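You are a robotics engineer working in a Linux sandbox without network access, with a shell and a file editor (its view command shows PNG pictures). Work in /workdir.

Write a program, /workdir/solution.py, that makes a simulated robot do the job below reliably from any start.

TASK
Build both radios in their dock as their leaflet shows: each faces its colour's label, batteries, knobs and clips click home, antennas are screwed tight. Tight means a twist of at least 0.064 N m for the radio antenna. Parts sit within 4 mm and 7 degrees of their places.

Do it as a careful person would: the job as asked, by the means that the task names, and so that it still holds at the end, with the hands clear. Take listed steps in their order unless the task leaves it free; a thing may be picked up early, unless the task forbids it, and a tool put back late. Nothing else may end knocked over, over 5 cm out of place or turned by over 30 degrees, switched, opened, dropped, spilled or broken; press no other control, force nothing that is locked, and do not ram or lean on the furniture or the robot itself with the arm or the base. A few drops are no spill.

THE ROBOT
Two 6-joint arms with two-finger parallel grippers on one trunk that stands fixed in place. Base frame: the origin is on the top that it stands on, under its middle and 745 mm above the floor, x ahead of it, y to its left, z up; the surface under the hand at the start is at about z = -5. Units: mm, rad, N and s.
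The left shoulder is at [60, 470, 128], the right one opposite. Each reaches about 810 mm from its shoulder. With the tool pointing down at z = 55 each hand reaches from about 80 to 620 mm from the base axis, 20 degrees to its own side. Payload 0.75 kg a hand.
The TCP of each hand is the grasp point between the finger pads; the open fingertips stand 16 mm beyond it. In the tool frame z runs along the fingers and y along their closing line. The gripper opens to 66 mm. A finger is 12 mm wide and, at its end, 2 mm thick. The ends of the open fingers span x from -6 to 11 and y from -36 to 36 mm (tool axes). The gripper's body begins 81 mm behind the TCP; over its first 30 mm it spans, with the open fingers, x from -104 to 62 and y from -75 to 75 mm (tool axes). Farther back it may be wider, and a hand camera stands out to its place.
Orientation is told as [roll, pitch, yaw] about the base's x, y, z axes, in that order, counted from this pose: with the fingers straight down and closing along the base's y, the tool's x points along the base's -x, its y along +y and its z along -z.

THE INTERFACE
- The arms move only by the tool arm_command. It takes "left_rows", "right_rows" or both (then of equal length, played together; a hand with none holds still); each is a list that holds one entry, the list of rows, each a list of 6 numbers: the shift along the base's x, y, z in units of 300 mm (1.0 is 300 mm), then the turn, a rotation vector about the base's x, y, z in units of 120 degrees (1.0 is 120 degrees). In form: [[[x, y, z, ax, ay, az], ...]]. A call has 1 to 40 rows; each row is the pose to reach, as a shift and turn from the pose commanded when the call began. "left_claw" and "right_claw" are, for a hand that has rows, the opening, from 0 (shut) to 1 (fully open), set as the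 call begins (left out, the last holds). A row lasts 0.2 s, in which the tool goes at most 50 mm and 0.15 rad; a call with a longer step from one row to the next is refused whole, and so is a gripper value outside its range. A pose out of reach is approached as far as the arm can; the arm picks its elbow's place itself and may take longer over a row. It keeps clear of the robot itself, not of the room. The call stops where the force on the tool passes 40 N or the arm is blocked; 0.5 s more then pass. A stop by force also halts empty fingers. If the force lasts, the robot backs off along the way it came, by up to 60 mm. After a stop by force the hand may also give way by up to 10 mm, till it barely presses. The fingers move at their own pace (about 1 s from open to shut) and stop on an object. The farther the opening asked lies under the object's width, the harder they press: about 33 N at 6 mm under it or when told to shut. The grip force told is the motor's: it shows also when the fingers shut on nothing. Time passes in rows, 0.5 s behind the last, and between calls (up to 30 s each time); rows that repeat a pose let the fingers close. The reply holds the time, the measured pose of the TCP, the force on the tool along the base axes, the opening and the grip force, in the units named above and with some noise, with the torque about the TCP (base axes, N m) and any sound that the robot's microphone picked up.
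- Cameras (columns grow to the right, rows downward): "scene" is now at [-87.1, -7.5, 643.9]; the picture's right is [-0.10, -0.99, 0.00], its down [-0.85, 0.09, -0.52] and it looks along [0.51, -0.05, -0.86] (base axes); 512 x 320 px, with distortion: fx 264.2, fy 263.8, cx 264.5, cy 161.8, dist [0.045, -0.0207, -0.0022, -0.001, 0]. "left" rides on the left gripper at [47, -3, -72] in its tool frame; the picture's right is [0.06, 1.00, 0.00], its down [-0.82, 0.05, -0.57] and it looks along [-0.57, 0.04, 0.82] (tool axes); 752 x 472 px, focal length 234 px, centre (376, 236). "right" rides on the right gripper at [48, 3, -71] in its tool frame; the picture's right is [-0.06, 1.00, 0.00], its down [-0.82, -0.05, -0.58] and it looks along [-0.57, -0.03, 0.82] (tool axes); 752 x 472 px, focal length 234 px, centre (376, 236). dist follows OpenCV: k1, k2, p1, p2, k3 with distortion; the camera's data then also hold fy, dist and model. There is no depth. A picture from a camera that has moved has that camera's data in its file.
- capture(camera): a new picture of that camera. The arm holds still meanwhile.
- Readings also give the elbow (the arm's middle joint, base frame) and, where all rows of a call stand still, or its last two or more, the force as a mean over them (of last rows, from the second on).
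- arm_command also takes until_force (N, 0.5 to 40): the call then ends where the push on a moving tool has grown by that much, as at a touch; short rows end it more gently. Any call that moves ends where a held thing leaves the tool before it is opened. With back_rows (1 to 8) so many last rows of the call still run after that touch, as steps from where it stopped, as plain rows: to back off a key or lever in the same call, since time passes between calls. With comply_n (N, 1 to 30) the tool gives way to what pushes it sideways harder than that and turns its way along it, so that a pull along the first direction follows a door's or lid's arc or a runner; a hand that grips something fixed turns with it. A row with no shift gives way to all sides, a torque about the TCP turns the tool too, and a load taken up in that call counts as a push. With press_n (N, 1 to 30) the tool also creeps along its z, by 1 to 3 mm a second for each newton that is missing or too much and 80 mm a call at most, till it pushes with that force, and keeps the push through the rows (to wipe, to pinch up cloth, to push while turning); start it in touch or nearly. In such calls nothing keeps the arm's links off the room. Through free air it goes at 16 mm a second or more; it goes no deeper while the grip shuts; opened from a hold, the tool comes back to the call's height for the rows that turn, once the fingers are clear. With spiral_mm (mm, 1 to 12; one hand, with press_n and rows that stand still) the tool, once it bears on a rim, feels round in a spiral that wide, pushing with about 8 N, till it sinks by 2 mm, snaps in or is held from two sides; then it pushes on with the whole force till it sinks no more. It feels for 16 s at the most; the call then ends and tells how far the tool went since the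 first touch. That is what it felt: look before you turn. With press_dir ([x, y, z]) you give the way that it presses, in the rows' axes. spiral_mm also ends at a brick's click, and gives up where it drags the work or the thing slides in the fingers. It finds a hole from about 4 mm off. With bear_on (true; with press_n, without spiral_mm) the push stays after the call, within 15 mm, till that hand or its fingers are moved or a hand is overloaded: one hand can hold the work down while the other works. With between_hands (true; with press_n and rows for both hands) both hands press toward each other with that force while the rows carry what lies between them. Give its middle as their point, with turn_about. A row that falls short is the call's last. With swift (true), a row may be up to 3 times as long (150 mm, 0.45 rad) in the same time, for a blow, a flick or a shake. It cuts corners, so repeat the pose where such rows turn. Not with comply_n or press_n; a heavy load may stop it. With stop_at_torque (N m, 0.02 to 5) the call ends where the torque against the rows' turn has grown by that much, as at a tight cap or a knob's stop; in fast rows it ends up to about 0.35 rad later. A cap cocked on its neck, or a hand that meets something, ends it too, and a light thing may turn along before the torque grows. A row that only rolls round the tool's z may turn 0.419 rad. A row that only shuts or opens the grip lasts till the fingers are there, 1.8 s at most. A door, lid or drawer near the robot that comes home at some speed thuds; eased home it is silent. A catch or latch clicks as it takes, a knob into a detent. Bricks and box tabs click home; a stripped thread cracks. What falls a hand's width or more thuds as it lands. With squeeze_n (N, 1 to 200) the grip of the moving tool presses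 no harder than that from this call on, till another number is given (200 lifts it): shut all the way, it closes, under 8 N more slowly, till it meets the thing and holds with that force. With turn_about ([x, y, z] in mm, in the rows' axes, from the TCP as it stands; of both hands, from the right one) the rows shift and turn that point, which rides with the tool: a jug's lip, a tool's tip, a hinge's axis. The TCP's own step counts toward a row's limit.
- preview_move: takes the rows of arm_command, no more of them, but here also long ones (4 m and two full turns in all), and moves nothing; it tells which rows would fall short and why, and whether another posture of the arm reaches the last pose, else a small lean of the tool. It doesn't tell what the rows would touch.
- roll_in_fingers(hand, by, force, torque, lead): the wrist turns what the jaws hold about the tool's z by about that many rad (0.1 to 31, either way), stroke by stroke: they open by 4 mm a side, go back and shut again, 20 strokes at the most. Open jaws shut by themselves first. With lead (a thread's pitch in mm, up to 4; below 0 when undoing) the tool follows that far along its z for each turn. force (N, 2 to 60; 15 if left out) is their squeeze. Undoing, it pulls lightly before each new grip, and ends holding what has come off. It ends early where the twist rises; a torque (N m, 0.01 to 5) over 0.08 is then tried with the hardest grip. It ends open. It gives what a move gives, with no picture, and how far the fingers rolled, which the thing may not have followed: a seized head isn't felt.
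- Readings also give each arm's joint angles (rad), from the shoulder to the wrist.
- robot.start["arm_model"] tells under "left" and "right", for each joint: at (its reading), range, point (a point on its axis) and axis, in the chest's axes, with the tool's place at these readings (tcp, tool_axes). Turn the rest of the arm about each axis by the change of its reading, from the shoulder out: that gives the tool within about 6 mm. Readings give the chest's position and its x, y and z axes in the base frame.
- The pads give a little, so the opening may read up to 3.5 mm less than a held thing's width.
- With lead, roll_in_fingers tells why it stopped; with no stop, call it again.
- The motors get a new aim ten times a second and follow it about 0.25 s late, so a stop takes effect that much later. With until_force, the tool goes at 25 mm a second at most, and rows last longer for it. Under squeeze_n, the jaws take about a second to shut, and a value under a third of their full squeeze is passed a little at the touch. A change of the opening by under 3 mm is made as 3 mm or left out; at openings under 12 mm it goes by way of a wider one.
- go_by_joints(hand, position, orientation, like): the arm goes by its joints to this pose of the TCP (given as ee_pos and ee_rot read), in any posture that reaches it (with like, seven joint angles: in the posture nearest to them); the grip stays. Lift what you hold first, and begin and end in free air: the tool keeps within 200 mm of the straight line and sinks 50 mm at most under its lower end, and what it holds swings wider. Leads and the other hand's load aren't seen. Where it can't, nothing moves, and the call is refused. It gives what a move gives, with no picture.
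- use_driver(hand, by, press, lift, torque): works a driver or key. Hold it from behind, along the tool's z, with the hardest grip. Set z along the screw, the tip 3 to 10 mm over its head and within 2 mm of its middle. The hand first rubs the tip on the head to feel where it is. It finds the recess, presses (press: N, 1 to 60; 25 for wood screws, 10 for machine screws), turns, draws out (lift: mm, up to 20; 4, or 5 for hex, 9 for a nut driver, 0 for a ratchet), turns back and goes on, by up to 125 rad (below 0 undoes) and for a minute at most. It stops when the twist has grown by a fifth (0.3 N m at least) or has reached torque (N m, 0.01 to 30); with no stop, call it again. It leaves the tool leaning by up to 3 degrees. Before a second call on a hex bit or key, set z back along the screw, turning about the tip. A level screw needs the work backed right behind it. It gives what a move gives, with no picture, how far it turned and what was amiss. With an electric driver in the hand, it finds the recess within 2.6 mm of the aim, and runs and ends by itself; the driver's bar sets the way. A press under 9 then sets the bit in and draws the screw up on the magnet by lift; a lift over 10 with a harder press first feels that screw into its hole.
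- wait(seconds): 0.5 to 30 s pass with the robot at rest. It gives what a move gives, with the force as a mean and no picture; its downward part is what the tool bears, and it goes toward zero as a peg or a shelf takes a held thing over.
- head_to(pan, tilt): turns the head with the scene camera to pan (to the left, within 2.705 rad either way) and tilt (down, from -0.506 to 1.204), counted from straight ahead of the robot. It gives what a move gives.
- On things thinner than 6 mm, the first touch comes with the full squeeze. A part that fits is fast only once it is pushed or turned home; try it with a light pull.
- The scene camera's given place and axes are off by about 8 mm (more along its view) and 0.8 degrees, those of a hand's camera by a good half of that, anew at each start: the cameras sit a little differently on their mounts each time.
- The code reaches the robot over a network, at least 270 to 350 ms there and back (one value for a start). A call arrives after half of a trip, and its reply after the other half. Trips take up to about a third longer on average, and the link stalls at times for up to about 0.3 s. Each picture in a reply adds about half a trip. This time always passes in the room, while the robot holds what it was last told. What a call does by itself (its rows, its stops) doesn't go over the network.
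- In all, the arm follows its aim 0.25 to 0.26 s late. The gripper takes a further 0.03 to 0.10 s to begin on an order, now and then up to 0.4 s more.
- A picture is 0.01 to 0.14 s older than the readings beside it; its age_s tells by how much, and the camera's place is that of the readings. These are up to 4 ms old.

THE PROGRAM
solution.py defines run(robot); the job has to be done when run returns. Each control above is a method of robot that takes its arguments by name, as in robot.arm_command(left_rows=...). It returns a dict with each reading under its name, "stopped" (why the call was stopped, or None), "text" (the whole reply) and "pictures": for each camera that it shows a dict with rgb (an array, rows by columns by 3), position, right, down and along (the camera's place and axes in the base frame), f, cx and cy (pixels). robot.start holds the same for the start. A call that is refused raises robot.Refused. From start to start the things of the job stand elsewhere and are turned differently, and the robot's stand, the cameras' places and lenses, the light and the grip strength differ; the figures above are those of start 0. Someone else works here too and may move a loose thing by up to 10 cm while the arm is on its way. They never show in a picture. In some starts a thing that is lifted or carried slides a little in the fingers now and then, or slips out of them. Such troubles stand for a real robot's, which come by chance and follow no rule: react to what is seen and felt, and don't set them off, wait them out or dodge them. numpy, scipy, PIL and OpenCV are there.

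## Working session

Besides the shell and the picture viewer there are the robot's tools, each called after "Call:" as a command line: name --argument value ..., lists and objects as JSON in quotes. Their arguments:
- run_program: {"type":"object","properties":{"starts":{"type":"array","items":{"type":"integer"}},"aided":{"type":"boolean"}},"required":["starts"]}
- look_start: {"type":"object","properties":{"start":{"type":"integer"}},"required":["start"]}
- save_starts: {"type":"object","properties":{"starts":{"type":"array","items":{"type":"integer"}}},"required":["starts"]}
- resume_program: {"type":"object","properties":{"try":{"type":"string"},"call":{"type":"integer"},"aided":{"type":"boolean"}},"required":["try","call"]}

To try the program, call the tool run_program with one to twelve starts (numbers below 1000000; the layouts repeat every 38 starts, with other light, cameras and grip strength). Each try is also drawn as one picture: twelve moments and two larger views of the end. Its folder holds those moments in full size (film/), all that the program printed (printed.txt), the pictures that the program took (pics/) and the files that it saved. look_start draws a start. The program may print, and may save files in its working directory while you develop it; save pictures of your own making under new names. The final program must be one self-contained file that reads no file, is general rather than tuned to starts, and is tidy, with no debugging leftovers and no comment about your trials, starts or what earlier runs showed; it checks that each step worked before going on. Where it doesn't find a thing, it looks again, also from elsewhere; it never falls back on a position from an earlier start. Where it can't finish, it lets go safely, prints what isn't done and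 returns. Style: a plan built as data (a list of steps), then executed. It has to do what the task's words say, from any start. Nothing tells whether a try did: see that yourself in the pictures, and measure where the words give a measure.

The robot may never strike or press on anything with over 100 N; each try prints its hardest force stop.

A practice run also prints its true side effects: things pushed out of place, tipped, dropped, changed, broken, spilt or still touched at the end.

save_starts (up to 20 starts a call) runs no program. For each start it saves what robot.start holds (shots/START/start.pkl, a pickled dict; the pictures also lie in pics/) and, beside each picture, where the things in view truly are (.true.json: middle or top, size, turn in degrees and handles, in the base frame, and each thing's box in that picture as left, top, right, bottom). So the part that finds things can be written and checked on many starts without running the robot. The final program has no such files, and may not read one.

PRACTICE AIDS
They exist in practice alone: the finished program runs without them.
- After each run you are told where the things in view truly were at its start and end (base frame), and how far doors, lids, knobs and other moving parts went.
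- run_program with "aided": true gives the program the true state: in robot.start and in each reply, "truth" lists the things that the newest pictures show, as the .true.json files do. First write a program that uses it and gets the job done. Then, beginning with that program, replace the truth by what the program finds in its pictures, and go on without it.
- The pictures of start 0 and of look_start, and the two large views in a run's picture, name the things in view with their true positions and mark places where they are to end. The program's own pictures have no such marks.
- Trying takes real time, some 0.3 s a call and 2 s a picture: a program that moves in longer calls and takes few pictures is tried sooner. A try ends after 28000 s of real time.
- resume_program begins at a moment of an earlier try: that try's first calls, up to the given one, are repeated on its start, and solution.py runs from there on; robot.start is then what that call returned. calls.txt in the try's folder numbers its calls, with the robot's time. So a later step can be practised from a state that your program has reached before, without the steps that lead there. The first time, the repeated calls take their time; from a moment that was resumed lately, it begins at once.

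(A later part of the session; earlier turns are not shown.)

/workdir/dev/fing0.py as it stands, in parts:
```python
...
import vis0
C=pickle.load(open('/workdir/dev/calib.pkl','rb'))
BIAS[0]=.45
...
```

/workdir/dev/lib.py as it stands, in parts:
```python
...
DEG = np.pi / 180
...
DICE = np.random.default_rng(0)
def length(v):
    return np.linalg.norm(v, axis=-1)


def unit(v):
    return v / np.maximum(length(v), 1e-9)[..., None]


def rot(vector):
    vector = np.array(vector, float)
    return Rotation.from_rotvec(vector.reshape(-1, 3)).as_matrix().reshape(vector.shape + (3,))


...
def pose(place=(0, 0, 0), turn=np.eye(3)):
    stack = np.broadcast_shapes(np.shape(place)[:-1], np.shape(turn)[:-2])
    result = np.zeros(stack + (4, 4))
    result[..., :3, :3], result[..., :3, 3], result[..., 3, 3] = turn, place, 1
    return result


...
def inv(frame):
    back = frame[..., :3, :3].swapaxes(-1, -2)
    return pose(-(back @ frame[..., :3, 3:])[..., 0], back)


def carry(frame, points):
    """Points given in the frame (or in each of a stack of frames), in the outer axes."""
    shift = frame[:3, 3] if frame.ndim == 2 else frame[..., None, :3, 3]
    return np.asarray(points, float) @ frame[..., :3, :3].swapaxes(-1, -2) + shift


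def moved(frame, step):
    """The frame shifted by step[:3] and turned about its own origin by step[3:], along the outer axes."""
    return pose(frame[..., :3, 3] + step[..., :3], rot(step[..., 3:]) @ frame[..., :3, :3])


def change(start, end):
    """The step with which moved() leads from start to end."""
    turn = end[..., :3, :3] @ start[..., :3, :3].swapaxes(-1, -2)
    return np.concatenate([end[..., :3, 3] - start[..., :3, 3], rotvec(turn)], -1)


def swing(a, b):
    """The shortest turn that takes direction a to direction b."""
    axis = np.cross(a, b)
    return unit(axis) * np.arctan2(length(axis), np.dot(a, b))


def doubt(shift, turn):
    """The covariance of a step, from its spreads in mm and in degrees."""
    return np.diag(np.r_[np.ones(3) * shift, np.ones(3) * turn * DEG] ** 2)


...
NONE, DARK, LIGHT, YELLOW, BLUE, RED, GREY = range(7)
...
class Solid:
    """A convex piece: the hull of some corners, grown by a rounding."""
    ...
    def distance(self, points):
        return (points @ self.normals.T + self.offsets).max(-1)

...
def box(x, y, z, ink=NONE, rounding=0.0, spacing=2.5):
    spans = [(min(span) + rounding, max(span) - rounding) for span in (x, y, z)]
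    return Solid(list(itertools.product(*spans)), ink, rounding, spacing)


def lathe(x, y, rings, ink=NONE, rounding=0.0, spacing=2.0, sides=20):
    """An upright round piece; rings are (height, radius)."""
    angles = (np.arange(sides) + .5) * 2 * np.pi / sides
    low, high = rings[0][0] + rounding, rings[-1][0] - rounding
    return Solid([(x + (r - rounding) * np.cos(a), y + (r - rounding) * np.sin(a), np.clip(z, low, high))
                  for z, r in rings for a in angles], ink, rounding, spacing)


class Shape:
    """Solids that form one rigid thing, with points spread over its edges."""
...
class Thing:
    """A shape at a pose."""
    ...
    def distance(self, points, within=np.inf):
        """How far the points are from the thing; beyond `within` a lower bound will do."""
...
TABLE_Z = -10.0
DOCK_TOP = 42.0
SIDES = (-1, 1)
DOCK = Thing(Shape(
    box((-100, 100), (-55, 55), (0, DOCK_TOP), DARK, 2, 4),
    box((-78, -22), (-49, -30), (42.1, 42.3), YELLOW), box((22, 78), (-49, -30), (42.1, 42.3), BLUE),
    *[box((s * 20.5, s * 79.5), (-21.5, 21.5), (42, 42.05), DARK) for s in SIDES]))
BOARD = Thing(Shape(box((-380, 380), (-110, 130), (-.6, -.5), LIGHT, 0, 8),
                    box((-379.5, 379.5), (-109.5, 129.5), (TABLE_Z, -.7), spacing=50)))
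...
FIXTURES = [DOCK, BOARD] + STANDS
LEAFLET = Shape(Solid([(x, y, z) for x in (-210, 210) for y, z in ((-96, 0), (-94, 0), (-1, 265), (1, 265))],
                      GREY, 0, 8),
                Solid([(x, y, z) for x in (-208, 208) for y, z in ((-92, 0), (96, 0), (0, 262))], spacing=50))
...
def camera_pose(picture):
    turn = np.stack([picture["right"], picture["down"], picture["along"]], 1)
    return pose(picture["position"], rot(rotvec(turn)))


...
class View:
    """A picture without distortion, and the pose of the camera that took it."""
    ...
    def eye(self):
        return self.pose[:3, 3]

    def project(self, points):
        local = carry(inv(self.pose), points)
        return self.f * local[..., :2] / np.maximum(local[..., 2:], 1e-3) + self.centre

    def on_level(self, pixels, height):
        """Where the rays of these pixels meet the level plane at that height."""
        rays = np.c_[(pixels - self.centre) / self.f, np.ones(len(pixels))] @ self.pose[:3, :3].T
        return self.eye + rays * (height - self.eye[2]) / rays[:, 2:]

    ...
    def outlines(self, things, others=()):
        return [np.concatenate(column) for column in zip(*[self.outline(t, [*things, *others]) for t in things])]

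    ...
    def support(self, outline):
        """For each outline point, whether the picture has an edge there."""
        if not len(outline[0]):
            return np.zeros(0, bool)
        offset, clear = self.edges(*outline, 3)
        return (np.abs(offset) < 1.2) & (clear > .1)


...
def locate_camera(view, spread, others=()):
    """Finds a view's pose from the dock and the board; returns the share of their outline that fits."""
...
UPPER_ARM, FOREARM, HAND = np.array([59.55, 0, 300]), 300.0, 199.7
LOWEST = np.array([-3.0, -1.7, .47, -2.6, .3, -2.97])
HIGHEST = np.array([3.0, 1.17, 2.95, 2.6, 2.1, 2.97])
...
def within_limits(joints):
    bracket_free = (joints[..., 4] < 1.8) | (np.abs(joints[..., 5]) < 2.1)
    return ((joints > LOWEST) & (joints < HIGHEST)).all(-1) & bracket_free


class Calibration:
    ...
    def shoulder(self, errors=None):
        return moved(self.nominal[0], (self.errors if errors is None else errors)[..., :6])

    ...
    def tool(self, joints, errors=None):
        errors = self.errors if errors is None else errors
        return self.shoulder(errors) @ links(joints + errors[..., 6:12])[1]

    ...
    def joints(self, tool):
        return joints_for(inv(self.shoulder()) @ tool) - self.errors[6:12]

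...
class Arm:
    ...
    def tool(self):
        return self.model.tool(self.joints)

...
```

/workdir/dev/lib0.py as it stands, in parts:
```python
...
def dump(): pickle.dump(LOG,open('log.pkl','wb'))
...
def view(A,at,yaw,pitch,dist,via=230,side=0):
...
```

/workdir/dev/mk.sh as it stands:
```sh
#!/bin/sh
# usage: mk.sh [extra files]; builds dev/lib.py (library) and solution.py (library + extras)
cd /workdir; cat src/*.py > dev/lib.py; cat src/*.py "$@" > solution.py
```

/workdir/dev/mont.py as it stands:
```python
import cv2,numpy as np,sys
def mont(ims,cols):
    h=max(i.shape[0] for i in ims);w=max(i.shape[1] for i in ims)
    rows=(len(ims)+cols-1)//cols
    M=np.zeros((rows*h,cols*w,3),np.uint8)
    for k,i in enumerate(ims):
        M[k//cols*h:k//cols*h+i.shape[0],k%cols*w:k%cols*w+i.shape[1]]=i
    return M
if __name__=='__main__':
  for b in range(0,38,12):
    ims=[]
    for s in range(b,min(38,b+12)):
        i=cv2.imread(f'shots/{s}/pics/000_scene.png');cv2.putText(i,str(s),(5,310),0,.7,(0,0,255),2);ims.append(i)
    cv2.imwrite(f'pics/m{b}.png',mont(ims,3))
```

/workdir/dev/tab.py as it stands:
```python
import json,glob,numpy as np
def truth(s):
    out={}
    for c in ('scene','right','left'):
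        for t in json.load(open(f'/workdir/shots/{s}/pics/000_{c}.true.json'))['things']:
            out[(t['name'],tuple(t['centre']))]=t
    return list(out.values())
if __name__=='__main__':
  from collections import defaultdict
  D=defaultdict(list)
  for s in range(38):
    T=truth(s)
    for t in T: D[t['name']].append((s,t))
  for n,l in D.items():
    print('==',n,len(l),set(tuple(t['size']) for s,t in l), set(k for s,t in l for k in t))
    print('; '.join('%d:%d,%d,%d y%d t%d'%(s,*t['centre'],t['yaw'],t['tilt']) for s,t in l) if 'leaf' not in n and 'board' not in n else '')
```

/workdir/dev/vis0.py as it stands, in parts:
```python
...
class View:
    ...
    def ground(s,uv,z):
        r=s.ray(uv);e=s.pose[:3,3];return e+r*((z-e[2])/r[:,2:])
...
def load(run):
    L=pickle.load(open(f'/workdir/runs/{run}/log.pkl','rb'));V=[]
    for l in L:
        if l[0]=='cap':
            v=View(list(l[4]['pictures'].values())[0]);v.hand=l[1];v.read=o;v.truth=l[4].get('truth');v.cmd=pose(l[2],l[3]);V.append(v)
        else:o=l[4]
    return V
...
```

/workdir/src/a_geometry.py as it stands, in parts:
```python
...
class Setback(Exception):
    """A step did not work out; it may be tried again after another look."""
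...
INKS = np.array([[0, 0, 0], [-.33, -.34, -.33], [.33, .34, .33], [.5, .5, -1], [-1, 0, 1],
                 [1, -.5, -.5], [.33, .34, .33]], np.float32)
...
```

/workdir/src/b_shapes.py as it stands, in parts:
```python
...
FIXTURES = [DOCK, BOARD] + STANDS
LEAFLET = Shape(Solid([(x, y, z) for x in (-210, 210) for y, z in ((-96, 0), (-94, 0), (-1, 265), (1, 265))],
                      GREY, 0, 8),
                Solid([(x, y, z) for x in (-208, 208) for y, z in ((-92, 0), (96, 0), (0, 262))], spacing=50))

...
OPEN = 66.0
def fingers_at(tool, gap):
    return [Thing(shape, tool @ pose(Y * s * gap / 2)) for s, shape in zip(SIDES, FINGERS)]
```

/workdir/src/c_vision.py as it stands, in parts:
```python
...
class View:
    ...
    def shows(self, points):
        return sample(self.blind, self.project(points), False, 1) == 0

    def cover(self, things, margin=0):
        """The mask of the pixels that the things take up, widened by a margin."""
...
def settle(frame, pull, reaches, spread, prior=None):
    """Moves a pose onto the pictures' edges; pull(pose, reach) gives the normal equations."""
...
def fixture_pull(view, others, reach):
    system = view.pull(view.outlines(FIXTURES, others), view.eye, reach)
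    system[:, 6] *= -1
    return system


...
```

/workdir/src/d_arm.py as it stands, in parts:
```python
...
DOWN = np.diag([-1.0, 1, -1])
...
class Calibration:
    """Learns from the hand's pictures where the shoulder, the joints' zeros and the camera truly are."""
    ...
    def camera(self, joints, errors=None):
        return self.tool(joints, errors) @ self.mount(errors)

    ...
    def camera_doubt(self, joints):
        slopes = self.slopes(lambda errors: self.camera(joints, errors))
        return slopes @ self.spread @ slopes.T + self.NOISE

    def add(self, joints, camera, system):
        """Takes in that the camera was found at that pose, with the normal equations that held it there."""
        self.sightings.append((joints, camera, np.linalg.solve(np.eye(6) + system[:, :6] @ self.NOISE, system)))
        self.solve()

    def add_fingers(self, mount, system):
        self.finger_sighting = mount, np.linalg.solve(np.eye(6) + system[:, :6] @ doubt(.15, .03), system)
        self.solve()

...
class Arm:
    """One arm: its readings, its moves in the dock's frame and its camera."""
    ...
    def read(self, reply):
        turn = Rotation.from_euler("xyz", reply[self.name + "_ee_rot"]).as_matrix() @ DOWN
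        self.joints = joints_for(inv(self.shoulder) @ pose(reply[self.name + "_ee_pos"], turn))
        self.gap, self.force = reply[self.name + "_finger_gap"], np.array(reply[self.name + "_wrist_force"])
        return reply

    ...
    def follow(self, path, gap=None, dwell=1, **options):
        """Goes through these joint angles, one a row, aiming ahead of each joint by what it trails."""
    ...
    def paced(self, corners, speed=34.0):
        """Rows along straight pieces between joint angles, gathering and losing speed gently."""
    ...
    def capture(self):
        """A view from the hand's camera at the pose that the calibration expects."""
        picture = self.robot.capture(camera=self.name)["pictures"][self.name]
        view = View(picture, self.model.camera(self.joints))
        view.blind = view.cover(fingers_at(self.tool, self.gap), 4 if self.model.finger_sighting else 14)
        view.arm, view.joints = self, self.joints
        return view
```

```bash
cd /workdir && cat > src/e_room.py <<'E'


# ---------------------------------------------------------------- keeping clear

def finger_balls():
    """Balls (x, y, z, radius) on the skin of a finger; y counts outward from the pad."""
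    sections = np.array([(-70, -25, 25, 6, 30), (-50, -31, 30, 6, 28), (-35, -26, 24, 5, 25),
                         (-15, -16.5, 16.5, 3, 17), (0, -9, 13, 1.2, 10), (16, -2, 9, 0, 2.5)])
    balls = []
    for z in (16, 12, 8, 4, 0, -5, -10, -15, -22, -29, -36, -44, -52, -61):
        x0, x1, y0, y1 = (np.interp(z, sections[:, 0], column) for column in sections.T[1:])
        spacing = 6 - (z - 16) / 10
        across = [(x, y) for x in np.linspace(x0, x1, int((x1 - x0) / spacing) + 2) for y in (y0, y1)]
        along = [(x, y) for x in (x0, x1) for y in np.linspace(y0, y1, int((y1 - y0) / spacing) + 2)[1:-1]]
        balls += [(x, y, z, 0) for x, y in across + along]
    return np.array(balls)


FINGER_BALLS = finger_balls()
HAND_BALLS = np.array([(x, y, -85, 20) for x in (-22, 0, 22) for y in np.linspace(-63, 63, 7)]
                      + [(x, y, -115, 29) for x in (-54, -79, -104) for y in (-13, 13)]
                      + [(0, 0, z, 40) for z in (-115, -145, -175, -205)] + [(47, 0, -82, 19)])
FOREARM_SHARES, FOREARM_RADIUS = np.linspace(0, .9, 8)[:, None], 42.0
ROBOT = Shape(lathe(0, 0, [(-20, 60), (50, 60)], spacing=30), lathe(0, 0, [(0, 35), (700, 35)], spacing=30),
              *[box((-160, 168), (s * 357, s * 580), (-20, 22), spacing=50) for s in SIDES],
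              *[lathe(60, s * 470, [(0, 105), (85, 92), (190, 75)], spacing=30) for s in SIDES])


def hand_balls(gap, load=None, grasp=None):
    """Balls that stand for the hand, and for the shape that it holds by that grasp, in the tool's frame."""
    balls = [(FINGER_BALLS + (0, gap / 2, 0, 0)) * (1, s, 1, 1) for s in SIDES] + [HAND_BALLS]
    if load is not None:
        balls.append(np.pad(carry(inv(grasp), load.points), ((0, 0), (0, 1))))
    return np.vstack(balls)


def room_for(centres, radii, things, within):
    """For each set of balls, how far it stays from the table and the things, up to `within`."""
    room = np.minimum((centres[..., 2] - radii).min(-1) - TABLE_Z, within)
    reach = within + np.max(radii)
    low, high = centres.min(1), centres.max(1)
    for thing in things:
        corners = carry(thing.pose, list(itertools.product(*zip(thing.shape.low, thing.shape.high))))
        near = (room > -3) & (low < corners.max(0) + reach).all(1) & (high > corners.min(0) - reach).all(1)
        if near.any():
            room[near] = np.minimum(room[near], (thing.distance(centres[near], reach) - radii).min(-1))
    return room


def hand_room(tools, balls, things, within=15.0):
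    return room_for(carry(tools, balls[:, :3]), balls[:, 3], things, within)


def forearm(arm, joints):
    elbows, wrists = arm.model.elbow(joints), carry(arm.model.tool(joints), [-Z * HAND])
    return elbows[:, None] * (1 - FOREARM_SHARES) + wrists * FOREARM_SHARES


def arm_room(arm, joints, balls, things, within=15.0):
    return np.minimum(hand_room(arm.model.tool(joints), balls, things, within),
                      room_for(forearm(arm, joints), FOREARM_RADIUS, things, within))


def arm_as_things(arm):
    """Coarse hulls around an arm's links, for the other arm to keep off."""
    star = np.array(list(itertools.product((-1, 1), repeat=3))) * .85
    balls, elbow = hand_balls(arm.gap), arm.model.elbow(arm.joints)
    hand = carry(arm.tool, (balls[:, None, :3] + star * (balls[:, None, 3:] + 3)).reshape(-1, 3))
    limbs = [np.vstack([end + star * FOREARM_RADIUS for end in (elbow, other)])
             for other in (carry(arm.tool, -Z * HAND), arm.model.shoulder()[:3, 3])]
    return [Thing(Shape(Solid(corners, spacing=30))) for corners in [hand] + limbs]


def find_way(arm, goal, balls, things):
    """Joint angles to pass on a free way to the goal, or None."""
    ends = np.array([arm.joints, goal])
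    room_at_ends = np.minimum(arm_room(arm, ends, balls, things, 20) - 1.5, 18)
    tips = arm.model.tool(ends)[:, :3, 3]

    def free(a, b):
        path = np.linspace(a, b, int(np.max(np.abs(b - a) * (6, 6, 5, 2, 2.5, 1.3)) * 6) + 2)
        away = length(arm.model.tool(path)[:, None, :3, 3] - tips)
        needed = np.minimum((room_at_ends + .15 * np.maximum(away - 10, 0)).min(1), 18)
        return within_limits(path[away.min(1) > 60]).all() and (arm_room(arm, path, balls, things, 20) >= needed).all()

    def raised(joints, by):
        higher = arm.model.joints(moved(arm.model.tool(joints), np.r_[Z * by, 0, 0, 0]))
        higher[[3, 5]] = np.where(np.abs(higher - joints)[[3, 5]].max() < 1, higher[[3, 5]], joints[[3, 5]])
        return np.clip(higher, LOWEST + .02, np.minimum(HIGHEST - .02, (9, 9, 9, 9, 1.78, 9)))

    if free(*ends):
        return [goal]
    for up, down in ((60, 0), (0, 60), (60, 60), (130, 0), (0, 130), (130, 60), (60, 130), (130, 130), (220, 220)):
        corners = [ends[0], raised(ends[0], up), raised(goal, down), goal]
        if all(free(a, b) for a, b in zip(corners, corners[1:])):
            return corners[1:]
    for _ in range(150):
        drawn = [raised(end, DICE.uniform(30, 200)) + DICE.normal(size=6) * (.15, .1, .1, .2, .1, .3)
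                 + DICE.uniform(0, .4) * np.array([0, -1, 1, 0, 0, 0]) for end in ends]
        corners = [ends[0], *np.clip(drawn, LOWEST + .02, HIGHEST - .02), goal]
        if all(free(a, b) for a, b in zip(corners, corners[1:])):
            return corners[1:]
    return None
E
cat > src/f_finding.py <<'E'


# ---------------------------------------------------------------- finding things in pictures

def ink_masks(view):
    """Which pixels show each ink, judged against the colour of the bright ground."""
    rgb = cv2.GaussianBlur(view.rgb, (0, 0), .6).astype(np.float32)
    light = rgb.mean(2)
    white = np.median(rgb[light >= np.percentile(light[view.blind == 0], 70)], 0)
    red, green, blue = np.moveaxis(rgb / white, 2, 0)
    masks = {YELLOW: (np.minimum(red, green * 1.15) - blue > .1 + .25 * red) & (green > .62 * red) & (green < 1.05 * red),
             BLUE: (blue - red > .09 + .3 * blue) & (blue > 1.12 * green),
             RED: (red - np.maximum(green, blue) > .07 + .3 * red) & (green - blue < .17 * red)}
    masks[DARK] = (np.maximum(np.maximum(red, green), blue) < .56) & ~(masks[YELLOW] | masks[BLUE] | masks[RED])
    return masks


def blob_middles(mask, least):
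    _, _, stats, middles = cv2.connectedComponentsWithStats(mask.astype(np.uint8))
    return middles[1:][stats[1:, cv2.CC_STAT_AREA] >= least]


def find_dock(view):
    """The pose of the robot's base in the dock's frame, from a view whose pose is in the base frame; or None."""
    in_base, masks, found = view.pose, ink_masks(view), []
    closed = [cv2.morphologyEx(masks[ink].astype(np.uint8), cv2.MORPH_CLOSE, np.ones((3, 3))) for ink in (YELLOW, BLUE)]
    labels = [view.on_level(blob_middles(mask, 8), DOCK_TOP + 5) for mask in closed]
    for yellow, blue in itertools.product(*labels):
        if abs(length(blue - yellow) - 100) < 30 and length(yellow) < 700:
            turn = rot(swing(X, unit(blue - yellow)))
            dock = pose((yellow + blue) / 2 - turn @ (0, -39.5, DOCK_TOP), turn)
            view.pose = inv(dock) @ in_base
            lever = np.eye(6)
            lever[:3, 3:] = np.cross(view.eye, np.eye(3))
            share = locate_camera(view, lever @ doubt((6, 6, 10), (1, 1, 4)) @ lever.T)
            found.append((share, view.pose))
    share, view.pose = max(found, key=lambda item: item[0], default=(0, in_base))
    return view.pose @ inv(in_base) if share > .4 else None
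E
sh dev/mk.sh; cat > dev/tools.py <<'E'
import sys,pickle,json,glob,time
sys.path.insert(0,'/workdir/dev')
from lib import *
import lib
from mont import mont
from tab import truth
np.set_printoptions(precision=2,suppress=True,linewidth=200)
def draw(v,things,z=2,bx=None,tag=None,col=(0,255,0),others=()):
    bx=bx or (0,0,v.rgb.shape[1],v.rgb.shape[0])
    im=cv2.warpAffine(v.rgb[...,::-1].copy(),np.array([[z,0,-bx[0]*z+(z-1)/2],[0,z,-bx[1]*z+(z-1)/2]],float),(int((bx[2]-bx[0])*z),int((bx[3]-bx[1])*z)),flags=cv2.INTER_CUBIC)
    if things:
        for p in (v.project(v.outlines(things,others)[0])+.5-bx[:2])*z-.5:cv2.circle(im,(int(p[0]*8),int(p[1]*8)),5,col,-1,cv2.LINE_AA,3)
    if tag is not None: cv2.putText(im,str(tag),(3,14),0,.5,(0,0,255),1)
    return im
def around(v,p,r):
    u=v.project(np.array(p)[None])[0];return (int(u[0])-r,int(u[1])-r,int(u[0])+r,int(u[1])+r)
def show(ims,cols,name='a'):cv2.imwrite(f'/workdir/pics/{name}.png',mont(ims,cols))
def true_dock(T):
    A=sorted([t['centre'] for t in T if 'antenna' in t['name']],key=lambda c:-c[1]);A=np.array(A,float)
    R=rot(swing(X,unit((A[-1]-A[0])*(1,1,0))));return pose((A[0]+A[-1])/2-R@(0,70,42.5),R)
HALF={'body':59,'battery':39,'clip':34,'grey':11,'red':8.5,'antenna':42.5,'leaflet':132.5}
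def true_pose(t,dock):
    h=[v for k,v in HALF.items() if k in t['name']]
    return inv(dock)@pose(t['centre'],rot(Z*t['yaw']*DEG)@rot(X*t['tilt']*DEG))@pose(-Z*(h[0] if h else 0))
E
cd dev; time python -c "
from tools import *
ims=[]
for s in range(38):
    p=pickle.load(open(f'../shots/{s}/start.pkl','rb'))['pictures']['scene'];v=View(p,camera_pose(p));b=find_dock(v);D=true_dock(truth(s))
    print(s,None if b is None else change(D,inv(b))*[1,1,1,57,57,57],round(v.support(v.outlines([DOCK,BOARD])).mean(),2))
    if s%6==1:ims.append(draw(v,FIXTURES+[Thing(LEAFLET,true_pose(t,D)) for t in truth(s) if 'leaf' in t['name']],1.5,(0,0,512,260)))
show(ims[:6],2)
"
```

```text
0 [-12.59   7.5   13.8   -0.1    0.83   1.33] 0.93
1 [-4.32 10.05 11.72  0.95  0.25 -0.2 ] 0.96
2 [-12.13  -0.53 -12.58  -0.2    1.87   0.63] 0.91
3 [ 6.34  4.19 -3.83  0.29  0.42  0.6 ] 0.91
4 [ 2.48  4.34 -4.32  0.63 -0.27 -0.57] 0.91
5 [10.25 -8.17  0.85 -0.82 -0.61 -0.69] 0.9
6 None 0.16
7 [-7.21 -8.89 -4.11 -0.77  0.75 -0.3 ] 0.96
8 None 0.04
9 None 0.13
10 [ 8.21  0.05  8.05 -0.04  0.18  0.04] 0.91
11 None 0.1
12 [-25.63 -18.49  16.46  -1.25   0.93  -0.03] 0.93
13 [-14.8   -4.16  16.34  -0.63   0.68   0.16] 0.93
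14 None 0.03
15 [-5.83 14.04 -2.78  0.17  1.4   1.09] 0.93
16 None 0.12
17 [ 0.92  4.45  0.59  0.53  0.62 -0.03] 0.95
18 [ 15.58 -13.71   1.69  -1.11   0.36  -0.41] 0.94
19 None 0.07
20 None 0.11
21 None 0.07
22 None 0.09
23 None 0.12
24 [-10.14  -2.12  12.84   0.21   0.38  -0.27] 0.95
25 None 0.1
26 [17.16  5.44  3.5   0.37 -0.35  0.77] 0.92
27 [ 2.61  0.75 16.37 -0.3  -0.18 -0.1 ] 0.94
28 [-2.27 -0.34 -4.57 -0.54  0.73  0.17] 0.95
29 [  8.65 -12.84  -0.94  -0.19   0.43  -0.39] 0.95
30 None 0.05
31 [ -2.19 -14.74   5.37  -0.57   0.75  -0.69] 0.95
32 [ 0.55 -3.17 -4.58 -0.15  0.83 -0.52] 0.94
33 [-11.32   1.65   2.68  -0.01   0.89  -0.17] 0.93
34 [ -4.24   1.79 -11.9    0.07   0.95   0.15] 0.92
35 None 0.24
36 [  1.15 -15.18  -3.83  -0.12   0.52  -0.48] 0.96
37 [-2.95  9.71 -4.92 -0.06 -0.25  3.51] 0.58
real	0m9.136s
user	0m7.135s
sys	0m2.391s
```

View /workdir/pics/a.png

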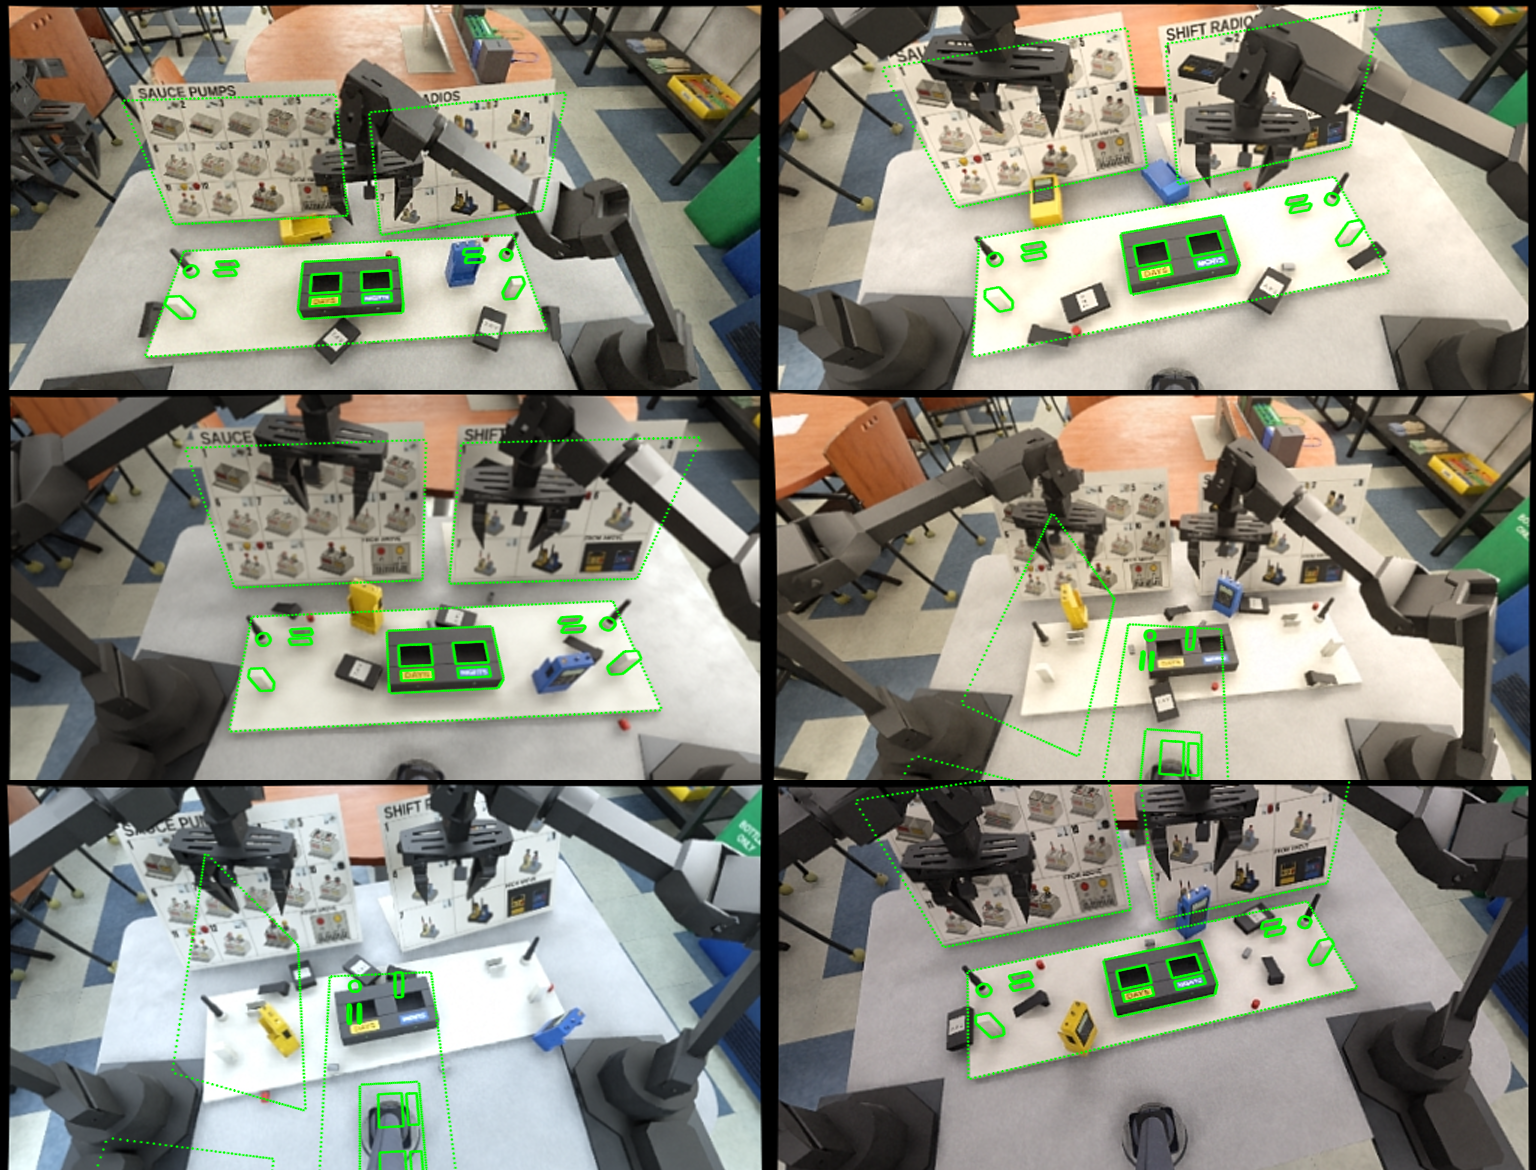

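```bash
cd /workdir && python - <<'E'
import re
p='src/f_finding.py';s=open(p).read()
a=s.index('def blob_middles');b=s.index('def find_dock')
s=s[:a]+'''def peaks(values, width, count):
    """The indices of the highest local maxima, highest first."""
    places = np.argwhere(values == ndimage.maximum_filter(values, width))
    return places[np.argsort(-values[tuple(places.T)])[:count]]


'''+s[b:]
a=s.index('    in_base, masks, found');b=s.index('    for yellow, blue in')
s=s[:a]+'''    in_base, soft, found = view.pose, cv2.GaussianBlur(view.rgb.astype(np.float32), (0, 0), 3.5), []
    labels = [view.on_level(peaks(soft @ INKS[ink], 15, 25)[:, ::-1], DOCK_TOP) for ink in (YELLOW, BLUE)]
'''+s[b:]
s=s.replace("abs(length(blue - yellow) - 100) < 30 and length(yellow) < 700","abs(length(blue - yellow) - 100) < 40 and length(yellow) < 600").replace("doubt((6, 6, 10), (1, 1, 4))","doubt((10, 6, 10), (1, 1, 4))").replace("share > .4","share > .55")
open(p,'w').write(s)
p='src/b_shapes.py';s=open(p).read()
s=s.replace("((-96, 0), (-94, 0), (-1, 265), (1, 265))","((-96, 1), (-94, 0), (39, 265), (41, 264))").replace("((-92, 0), (96, 0), (0, 262))","((-92, 0), (96, 0), (41, 261))")
open(p,'w').write(s)
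E
sh dev/mk.sh; cd dev; time python -c "
from tools import *
ims=[];R=[]
for s in range(38):
    p=pickle.load(open(f'../shots/{s}/start.pkl','rb'))['pictures']['scene'];v=View(p,camera_pose(p));b=find_dock(v);D=true_dock(truth(s))
    R.append((s,b is not None and round(length(change(D,inv(b))[:3])),round(float(v.support(v.outlines([DOCK,BOARD])).mean()),2)))
    if s in(2,3,6,37):ims.append(draw(v,FIXTURES+[Thing(LEAFLET,true_pose(t,D)) for t in truth(s) if 'leaf' in t['name']],1.5,(0,0,512,220)))
show(ims[:6],2);print(R)
"
```

```text
[(0, 20, 0.93), (1, 16, 0.96), (2, 18, 0.91), (3, 9, 0.91), (4, 7, 0.91), (5, 13, 0.9), (6, 4, 0.92), (7, 12, 0.96), (8, 17, 0.93), (9, 18, 0.95), (10, 11, 0.9), (11, 6, 0.92), (12, 35, 0.93), (13, 22, 0.93), (14, 16, 0.9), (15, 15, 0.93), (16, 5, 0.88), (17, 5, 0.95), (18, 21, 0.94), (19, 9, 0.89), (20, 7, 0.95), (21, 16, 0.9), (22, 19, 0.93), (23, 15, 0.88), (24, 17, 0.95), (25, 20, 0.88), (26, 18, 0.92), (27, 16, 0.93), (28, 5, 0.95), (29, 16, 0.95), (30, 7, 0.92), (31, 16, 0.95), (32, 6, 0.94), (33, 11, 0.93), (34, 13, 0.91), (35, False, 0.23), (36, 16, 0.96), (37, 11, 0.92)]
real	0m25.581s
user	0m17.631s
sys	0m7.085s
```

View /workdir/pics/a.png

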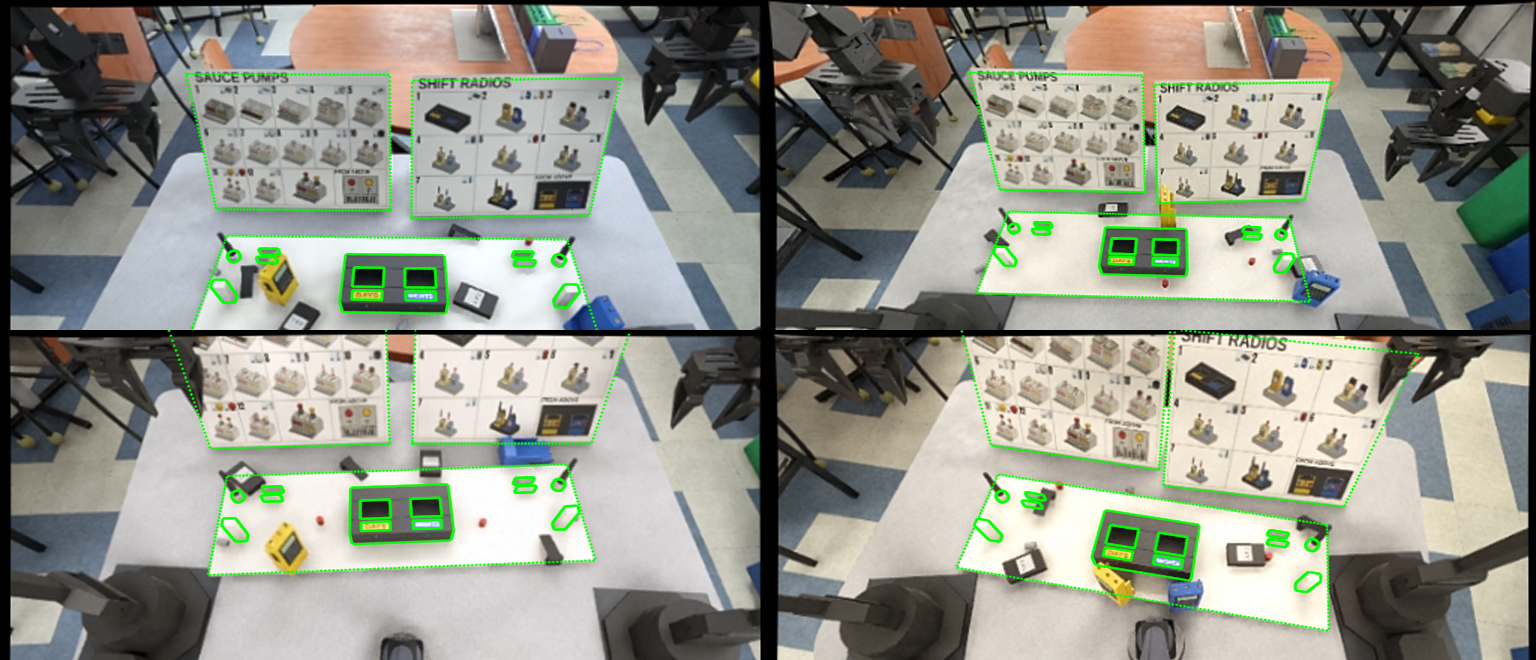

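```bash
cd /workdir && python - <<'E'
p='src/f_finding.py';s=open(p).read()
a=s.index('def find_dock')
s=s[:a]+'''def find_dock(view):
    """The pose of the robot's base in the dock's frame, from a view whose pose is in the base frame; or None."""
    in_base, light = view.pose, view.rgb.mean(2)
    darker = cv2.GaussianBlur(light, (0, 0), view.f / 10) - cv2.GaussianBlur(light, (0, 0), view.f / 16)
    spots = [spot for spot in view.on_level(peaks(darker, 31, 12)[:, ::-1], 30) if spot[0] > 100 and length(spot) < 600]
    best = 0, in_base
    for heading, spot in itertools.product(sorted(range(-180, 180, 15), key=abs), spots[:3]):
        view.pose = inv(pose(spot * (1, 1, 0), rot(Z * (heading - 90) * DEG))) @ in_base
        lever = np.eye(6)
        lever[:3, 3:] = np.cross(view.eye, np.eye(3))
        share = locate_camera(view, lever @ doubt((14, 10, 10), (1, 1, 6)) @ lever.T)
        best = max(best, (share, view.pose), key=lambda found: found[0])
        if share > .8:
            break
    share, view.pose = best
    turn = rot(Z * change(in_base, view.pose)[5])
    return pose(view.eye - turn @ in_base[:3, 3], turn) if share > .6 else None
'''
open(p,'w').write(s)
E
sh dev/mk.sh; cd dev; time python -c "
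from tools import *
ims=[];R=[]
for s in range(38):
    p=pickle.load(open(f'../shots/{s}/start.pkl','rb'))['pictures']['scene'];v=View(p,camera_pose(p));b=find_dock(v);D=true_dock(truth(s))
    R.append((*change(D,inv(b)),v.support(v.outlines([DOCK,BOARD])).mean()))
R=np.array(R);print(R.std(0),abs(R).max(0),R[:,-1].min())
P={}
for s in range(38):
    D=true_dock(truth(s))
    for t in truth(s):P.setdefault(t['name'],[]).append(carry(inv(D),t['centre']))
im=np.full((800,1100,3),255,np.uint8)
for k,c in (('yellow',(0,200,220)),('blue',(255,0,0)),('batt',(0,0,0)),('clip',(0,150,0)),('grey',(150,150,150)),('red',(0,0,255))):
    for n in P:
        if k in n:
            for p in P[n]:cv2.circle(im,(int(550+p[0]),int(400-p[1])),4,c,-1)
cv2.rectangle(im,(170,270),(930,510),(0,0,0));cv2.rectangle(im,(450,345),(650,455),(0,0,0))
for s in range(38):
    D=true_dock(truth(s))
    for p in carry(inv(D),[(0,0,0),(60,470,0),(60,-470,0)]):cv2.drawMarker(im,(int(550+p[0]),int(400-p[1])),(255,0,255),0,8)
cv2.imwrite('../pics/a.png',im[150:])
"
```

```text
[7.62 5.96 8.29 0.   0.   0.01 0.02] [19.42 14.37 21.89  0.    0.    0.02  0.96] 0.8788732394366198
real	0m11.281s
user	0m9.395s
sys	0m2.681s
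```

View /workdir/pics/a.png

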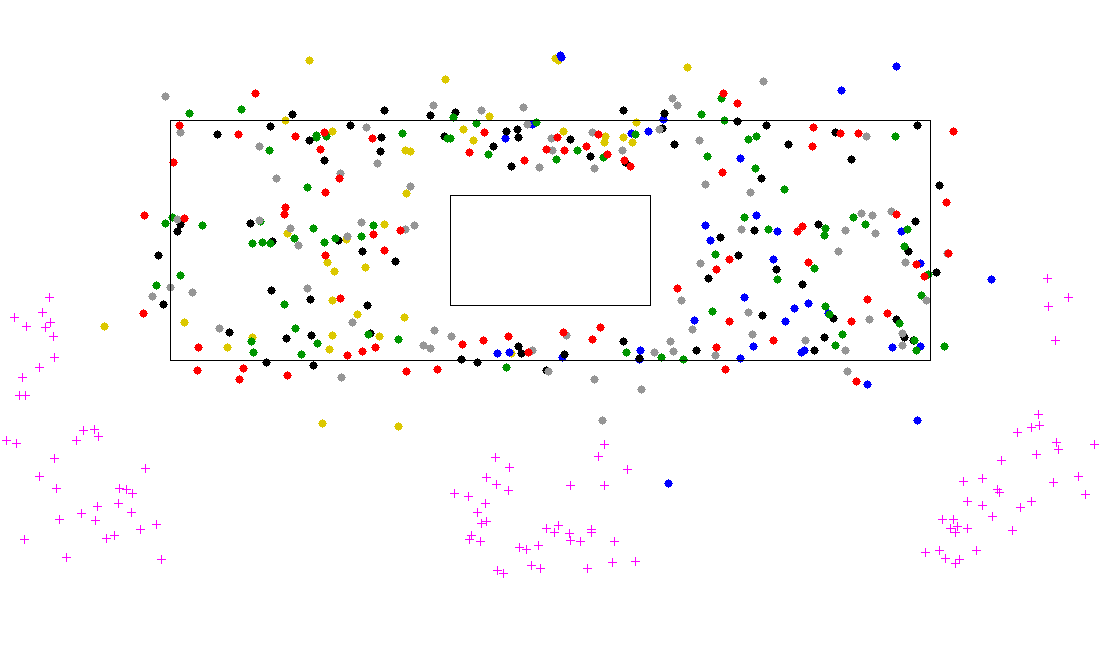

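```bash
cd /workdir && cat > src/g_bench.py <<'E'


# ---------------------------------------------------------------- what the robot knows

WORK_AREA = np.array([(x, y, 5.0) for x in range(-460, 461, 40) for y in range(-220, 201, 40)])


class Bench:
    """The arms, the things on the table and the pictures taken of them."""

    def __init__(self, robot):
        self.robot, self.arms = robot, [Arm(robot, side) for side in SIDES]
        self.scenery, self.parts, self.views = list(FIXTURES), [], []

    def other(self, arm):
        return self.arms[arm.side < 0]

    def things(self, *apart):
        return [thing for thing in self.scenery + self.parts if thing not in apart]

    def obstacles(self, arm, *apart):
        return self.things(arm.load, *apart) + arm_as_things(self.other(arm))

    def travel(self, arm, goal, gap=None):
        balls = hand_balls(max(arm.gap, gap or 0), arm.load and arm.load.shape, arm.grasp)
        way = find_way(arm, goal, balls, self.obstacles(arm))
        if way is None:
            raise Setback("no free way for the %s arm" % arm.name)
        reply = arm.follow(arm.paced(way), gap, dwell=2)
        if reply["stopped"]:
            raise Setback("the %s arm was stopped on its way: %s" % (arm.name, reply["stopped"]))

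    def find_bearings(self):
        for arm in self.arms:
            arm.follow(arm.paced([arm.rest]), OPEN)
        picture = self.robot.capture(camera="scene")["pictures"]["scene"]
        view = View(picture, camera_pose(picture))
        base = find_dock(view)
        self.scenery.append(Thing(ROBOT, base))
        self.scenery += [Thing(LEAFLET, pose((s * 220, 260, TABLE_Z))) for s in SIDES]
        for arm in self.arms:
            arm.model = Calibration(base @ arm.shoulder, arm.mount)
        self.scene = view

    def look(self, arm):
        view = arm.capture()
        view.share = locate_camera(view, arm.model.camera_doubt(arm.joints), self.parts)
        if view.share > .5:
            arm.model.add(arm.joints, view.pose, fixture_pull(view, self.parts, 2))
        self.views.append(view)
        return view

    def sweep(self, arm, points, count):
        """Takes pictures from high above that together show these points from several sides."""
        lean = rot(DICE.normal(size=(1500, 3)) * (.25, .25, 0))
        tools = pose(DICE.uniform((-460, -220, 190), (460, 130, 215), (1500, 3)),
                     lean @ rot(Z * DICE.uniform(-np.pi, np.pi, (1500, 1))) @ DOWN)
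        joints = arm.model.joints(tools[lean[:, 2, 2] > .87])
        joints = joints[within_limits(joints)]
        joints = joints[arm_room(arm, joints, hand_balls(OPEN), self.obstacles(arm), 40) >= 40]
        probe = View(self.robot.start["pictures"][arm.name], arm.mount)
        probe.blind = probe.cover(fingers_at(np.eye(4), OPEN), 20)
        cameras = arm.model.camera(joints)
        worth = probe.shows(carry(arm.mount @ inv(cameras), points))
        worth = worth * np.minimum(1, (280 / length(points - cameras[:, None, :3, 3])) ** 3)
        seen, views = np.zeros(len(points)), []
        for _ in range(count):
            novelty = np.min([length(joints - view.joints) for view in views] + [np.ones(len(joints))], 0)
            best = np.argmax(novelty * (worth / (.5 + seen) ** 2).sum(1))
            seen += worth[best]
            self.travel(arm, joints[best], OPEN)
            views.append(self.look(arm))
        return views

    def see_fingers(self, arm, views):
        """Calibrates the camera's mount by the fingers, which stand out in the mean of the views."""
        view = View(self.robot.start["pictures"][arm.name], arm.model.mount())
        view.rgb, fingers = np.mean([v.rgb for v in views], 0).astype(np.uint8), fingers_at(np.eye(4), OPEN)

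        def pull(mount, reach):
            view.pose = mount
            return view.pull(view.outlines(fingers), view.eye, reach) * np.r_[np.ones(6), -1]

        mount = settle(view.pose, pull, (14, 10, 7, 5, 3, 2, 2), arm.model.spread[12:, 12:] + doubt(.5, .2))
        arm.model.add_fingers(mount, pull(mount, 2))
        arm.mean_view = view

    def survey(self):
        for arm in self.arms:
            views = self.sweep(arm, DOCK.shape.points[::10], 3)
            views += self.sweep(arm, WORK_AREA[WORK_AREA[:, 0] * arm.side > 0], 6)
            self.see_fingers(arm, views)
            self.travel(arm, arm.rest)
E
cat > dev/x_survey.py <<'E'


import pickle
class Rec:
    """Wraps the robot, logs calls."""
    def __init__(s,r): s._r=r;s.start=r.start;s.Refused=r.Refused;s.log=[('start',{},r.start)]
    def __getattr__(s,n):
        def f(**kw):
            o=getattr(s._r,n)(**kw);s.log.append((n,kw,o));return o
        return f
def run(robot):
    robot=Rec(robot)
    try:
        b=Bench(robot);b.find_bearings();b.survey()
        print([round(v.share,2) for v in b.views])
    finally:
        pickle.dump(robot.log,open('log.pkl','wb'))
E
sh dev/mk.sh dev/x_survey.py
```

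```text
(no output)
```

Call:
run_program --starts '[0,5]' --aided true

```text
start 0: the program ran to its end; ended at 130 s after 42 calls; force stops 0; side effects: none; picture: runs/012_start0/film.png
truly, at the start (base frame, mm): yellow radio body middle [509.0, 18.0, 28.0], turned -131.0 degrees; blue radio body middle [236.0, -388.0, 20.0], turned 40.0 degrees; battery pack middle [382.0, 341.0, 13.0], turned -39.0 degrees; grey channel knob middle [355.0, 296.0, 12.0], turned -119.0 degrees; red volume knob middle [395.0, 406.0, 14.0], turned -73.0 degrees; belt clip middle [443.0, 135.0, 3.0], turned 90.0 degrees; radio antenna middle [431.0, 381.0, 48.0], turned -97.0 degrees; battery pack middle [303.0, -319.0, 13.0], turned 174.0 degrees; grey channel knob middle [144.0, 16.0, 2.0], turned 150.0 degrees; red volume knob middle [409.0, -229.0, 14.0], turned -160.0 degrees; belt clip middle [269.0, -213.0, 9.0], turned 86.0 degrees; radio antenna middle [347.0, -304.0, 48.0], turned -97.0 degrees; twin radio dock middle [320.0, 47.0, 26.0], turned -97.0 degrees; white parts board middle [330.0, 46.0, 31.0], turned -97.0 degrees; radio leaflet middle [593.0, -239.0, 128.0], turned -96.0 degrees; sauce pump leaflet middle [659.0, 232.0, 128.0], turned -97.0 degrees
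truly, at the end (base frame, mm): yellow radio body middle [509.0, 18.0, 28.0], turned -131.0 degrees; blue radio body middle [236.0, -388.0, 20.0], turned 40.0 degrees; battery pack middle [382.0, 341.0, 13.0], turned -39.0 degrees; grey channel knob middle [355.0, 296.0, 12.0], turned -119.0 degrees; red volume knob middle [395.0, 406.0, 14.0], turned -73.0 degrees; belt clip middle [443.0, 135.0, 3.0], turned 90.0 degrees; radio antenna middle [431.0, 381.0, 48.0], turned -97.0 degrees; battery pack middle [303.0, -319.0, 13.0], turned 174.0 degrees; grey channel knob middle [144.0, 16.0, 2.0], turned 150.0 degrees; red volume knob middle [409.0, -229.0, 14.0], turned -160.0 degrees; belt clip middle [269.0, -213.0, 9.0], turned 86.0 degrees; radio antenna middle [347.0, -304.0, 48.0], turned -97.0 degrees
[np.float64(0.98), np.float64(0.96), np.float64(0.95), np.float64(0.99), np.float64(0.96), np.float64(0.92), np.float64(0.94), np.float64(0.95), np.float64(0.98), np.float64(0.97), np.float64(0.94), np.float64(0.97), np.float64(0.89), np.float64(0.9), np.float64(0.92), np.float64(0.9), np.float64(0.75), np.float64(0.81)]

start 5: the program ran to its end; ended at 127 s after 42 calls; force stops 0; side effects: none; picture: runs/012_start5/film.png
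truly, at the start (base frame, mm): yellow radio body middle [437.0, 197.0, 62.0], turned -18.0 degrees; blue radio body middle [361.0, -205.0, 62.0], turned 43.0 degrees; battery pack middle [400.0, -39.0, 11.0], turned -42.0 degrees; grey channel knob middle [431.0, 271.0, 10.0], turned 45.0 degrees; red volume knob middle [190.0, 152.0, 0.0], turned -94.0 degrees; belt clip middle [416.0, 80.0, 7.0], turned 33.0 degrees; radio antenna middle [404.0, 329.0, 46.0], turned -97.0 degrees; battery pack middle [347.0, -315.0, 42.0], turned 40.0 degrees; grey channel knob middle [156.0, -344.0, 10.0], turned -26.0 degrees; red volume knob middle [385.0, 9.0, 12.0], turned -61.0 degrees; belt clip middle [270.0, -362.0, 7.0], turned 111.0 degrees; radio antenna middle [321.0, -356.0, 46.0], turned -97.0 degrees; radio leaflet middle [549.0, -313.0, 126.0], turned -93.0 degrees; sauce pump leaflet middle [632.0, 180.0, 126.0], turned -97.0 degrees
truly, at the end (base frame, mm): yellow radio body middle [437.0, 197.0, 62.0], turned -18.0 degrees; blue radio body middle [361.0, -205.0, 62.0], turned 43.0 degrees; battery pack middle [400.0, -39.0, 11.0], turned -42.0 degrees; grey channel knob middle [431.0, 271.0, 10.0], turned 45.0 degrees; red volume knob middle [190.0, 152.0, 0.0], turned -94.0 degrees; belt clip middle [416.0, 80.0, 7.0], turned 33.0 degrees; radio antenna middle [404.0, 329.0, 46.0], turned -97.0 degrees; battery pack middle [347.0, -315.0, 42.0], turned 40.0 degrees; grey channel knob middle [156.0, -344.0, 10.0], turned -26.0 degrees; red volume knob middle [385.0, 9.0, 12.0], turned -61.0 degrees; belt clip middle [270.0, -362.0, 7.0], turned 111.0 degrees; radio antenna middle [321.0, -356.0, 46.0], turned -97.0 degrees; radio leaflet middle [549.0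, -313.0, 126.0], turned -93.0 degrees
[np.float64(0.91), np.float64(0.95), np.float64(0.92), np.float64(0.82), np.float64(0.96), np.float64(0.93), np.float64(0.94), np.float64(0.89), np.float64(0.95), np.float64(0.91), np.float64(0.87), np.float64(0.85), np.float64(0.85), np.float64(0.77), np.float64(0.89), np.float64(0.82), np.float64(0.81), np.float64(0.87)]
```

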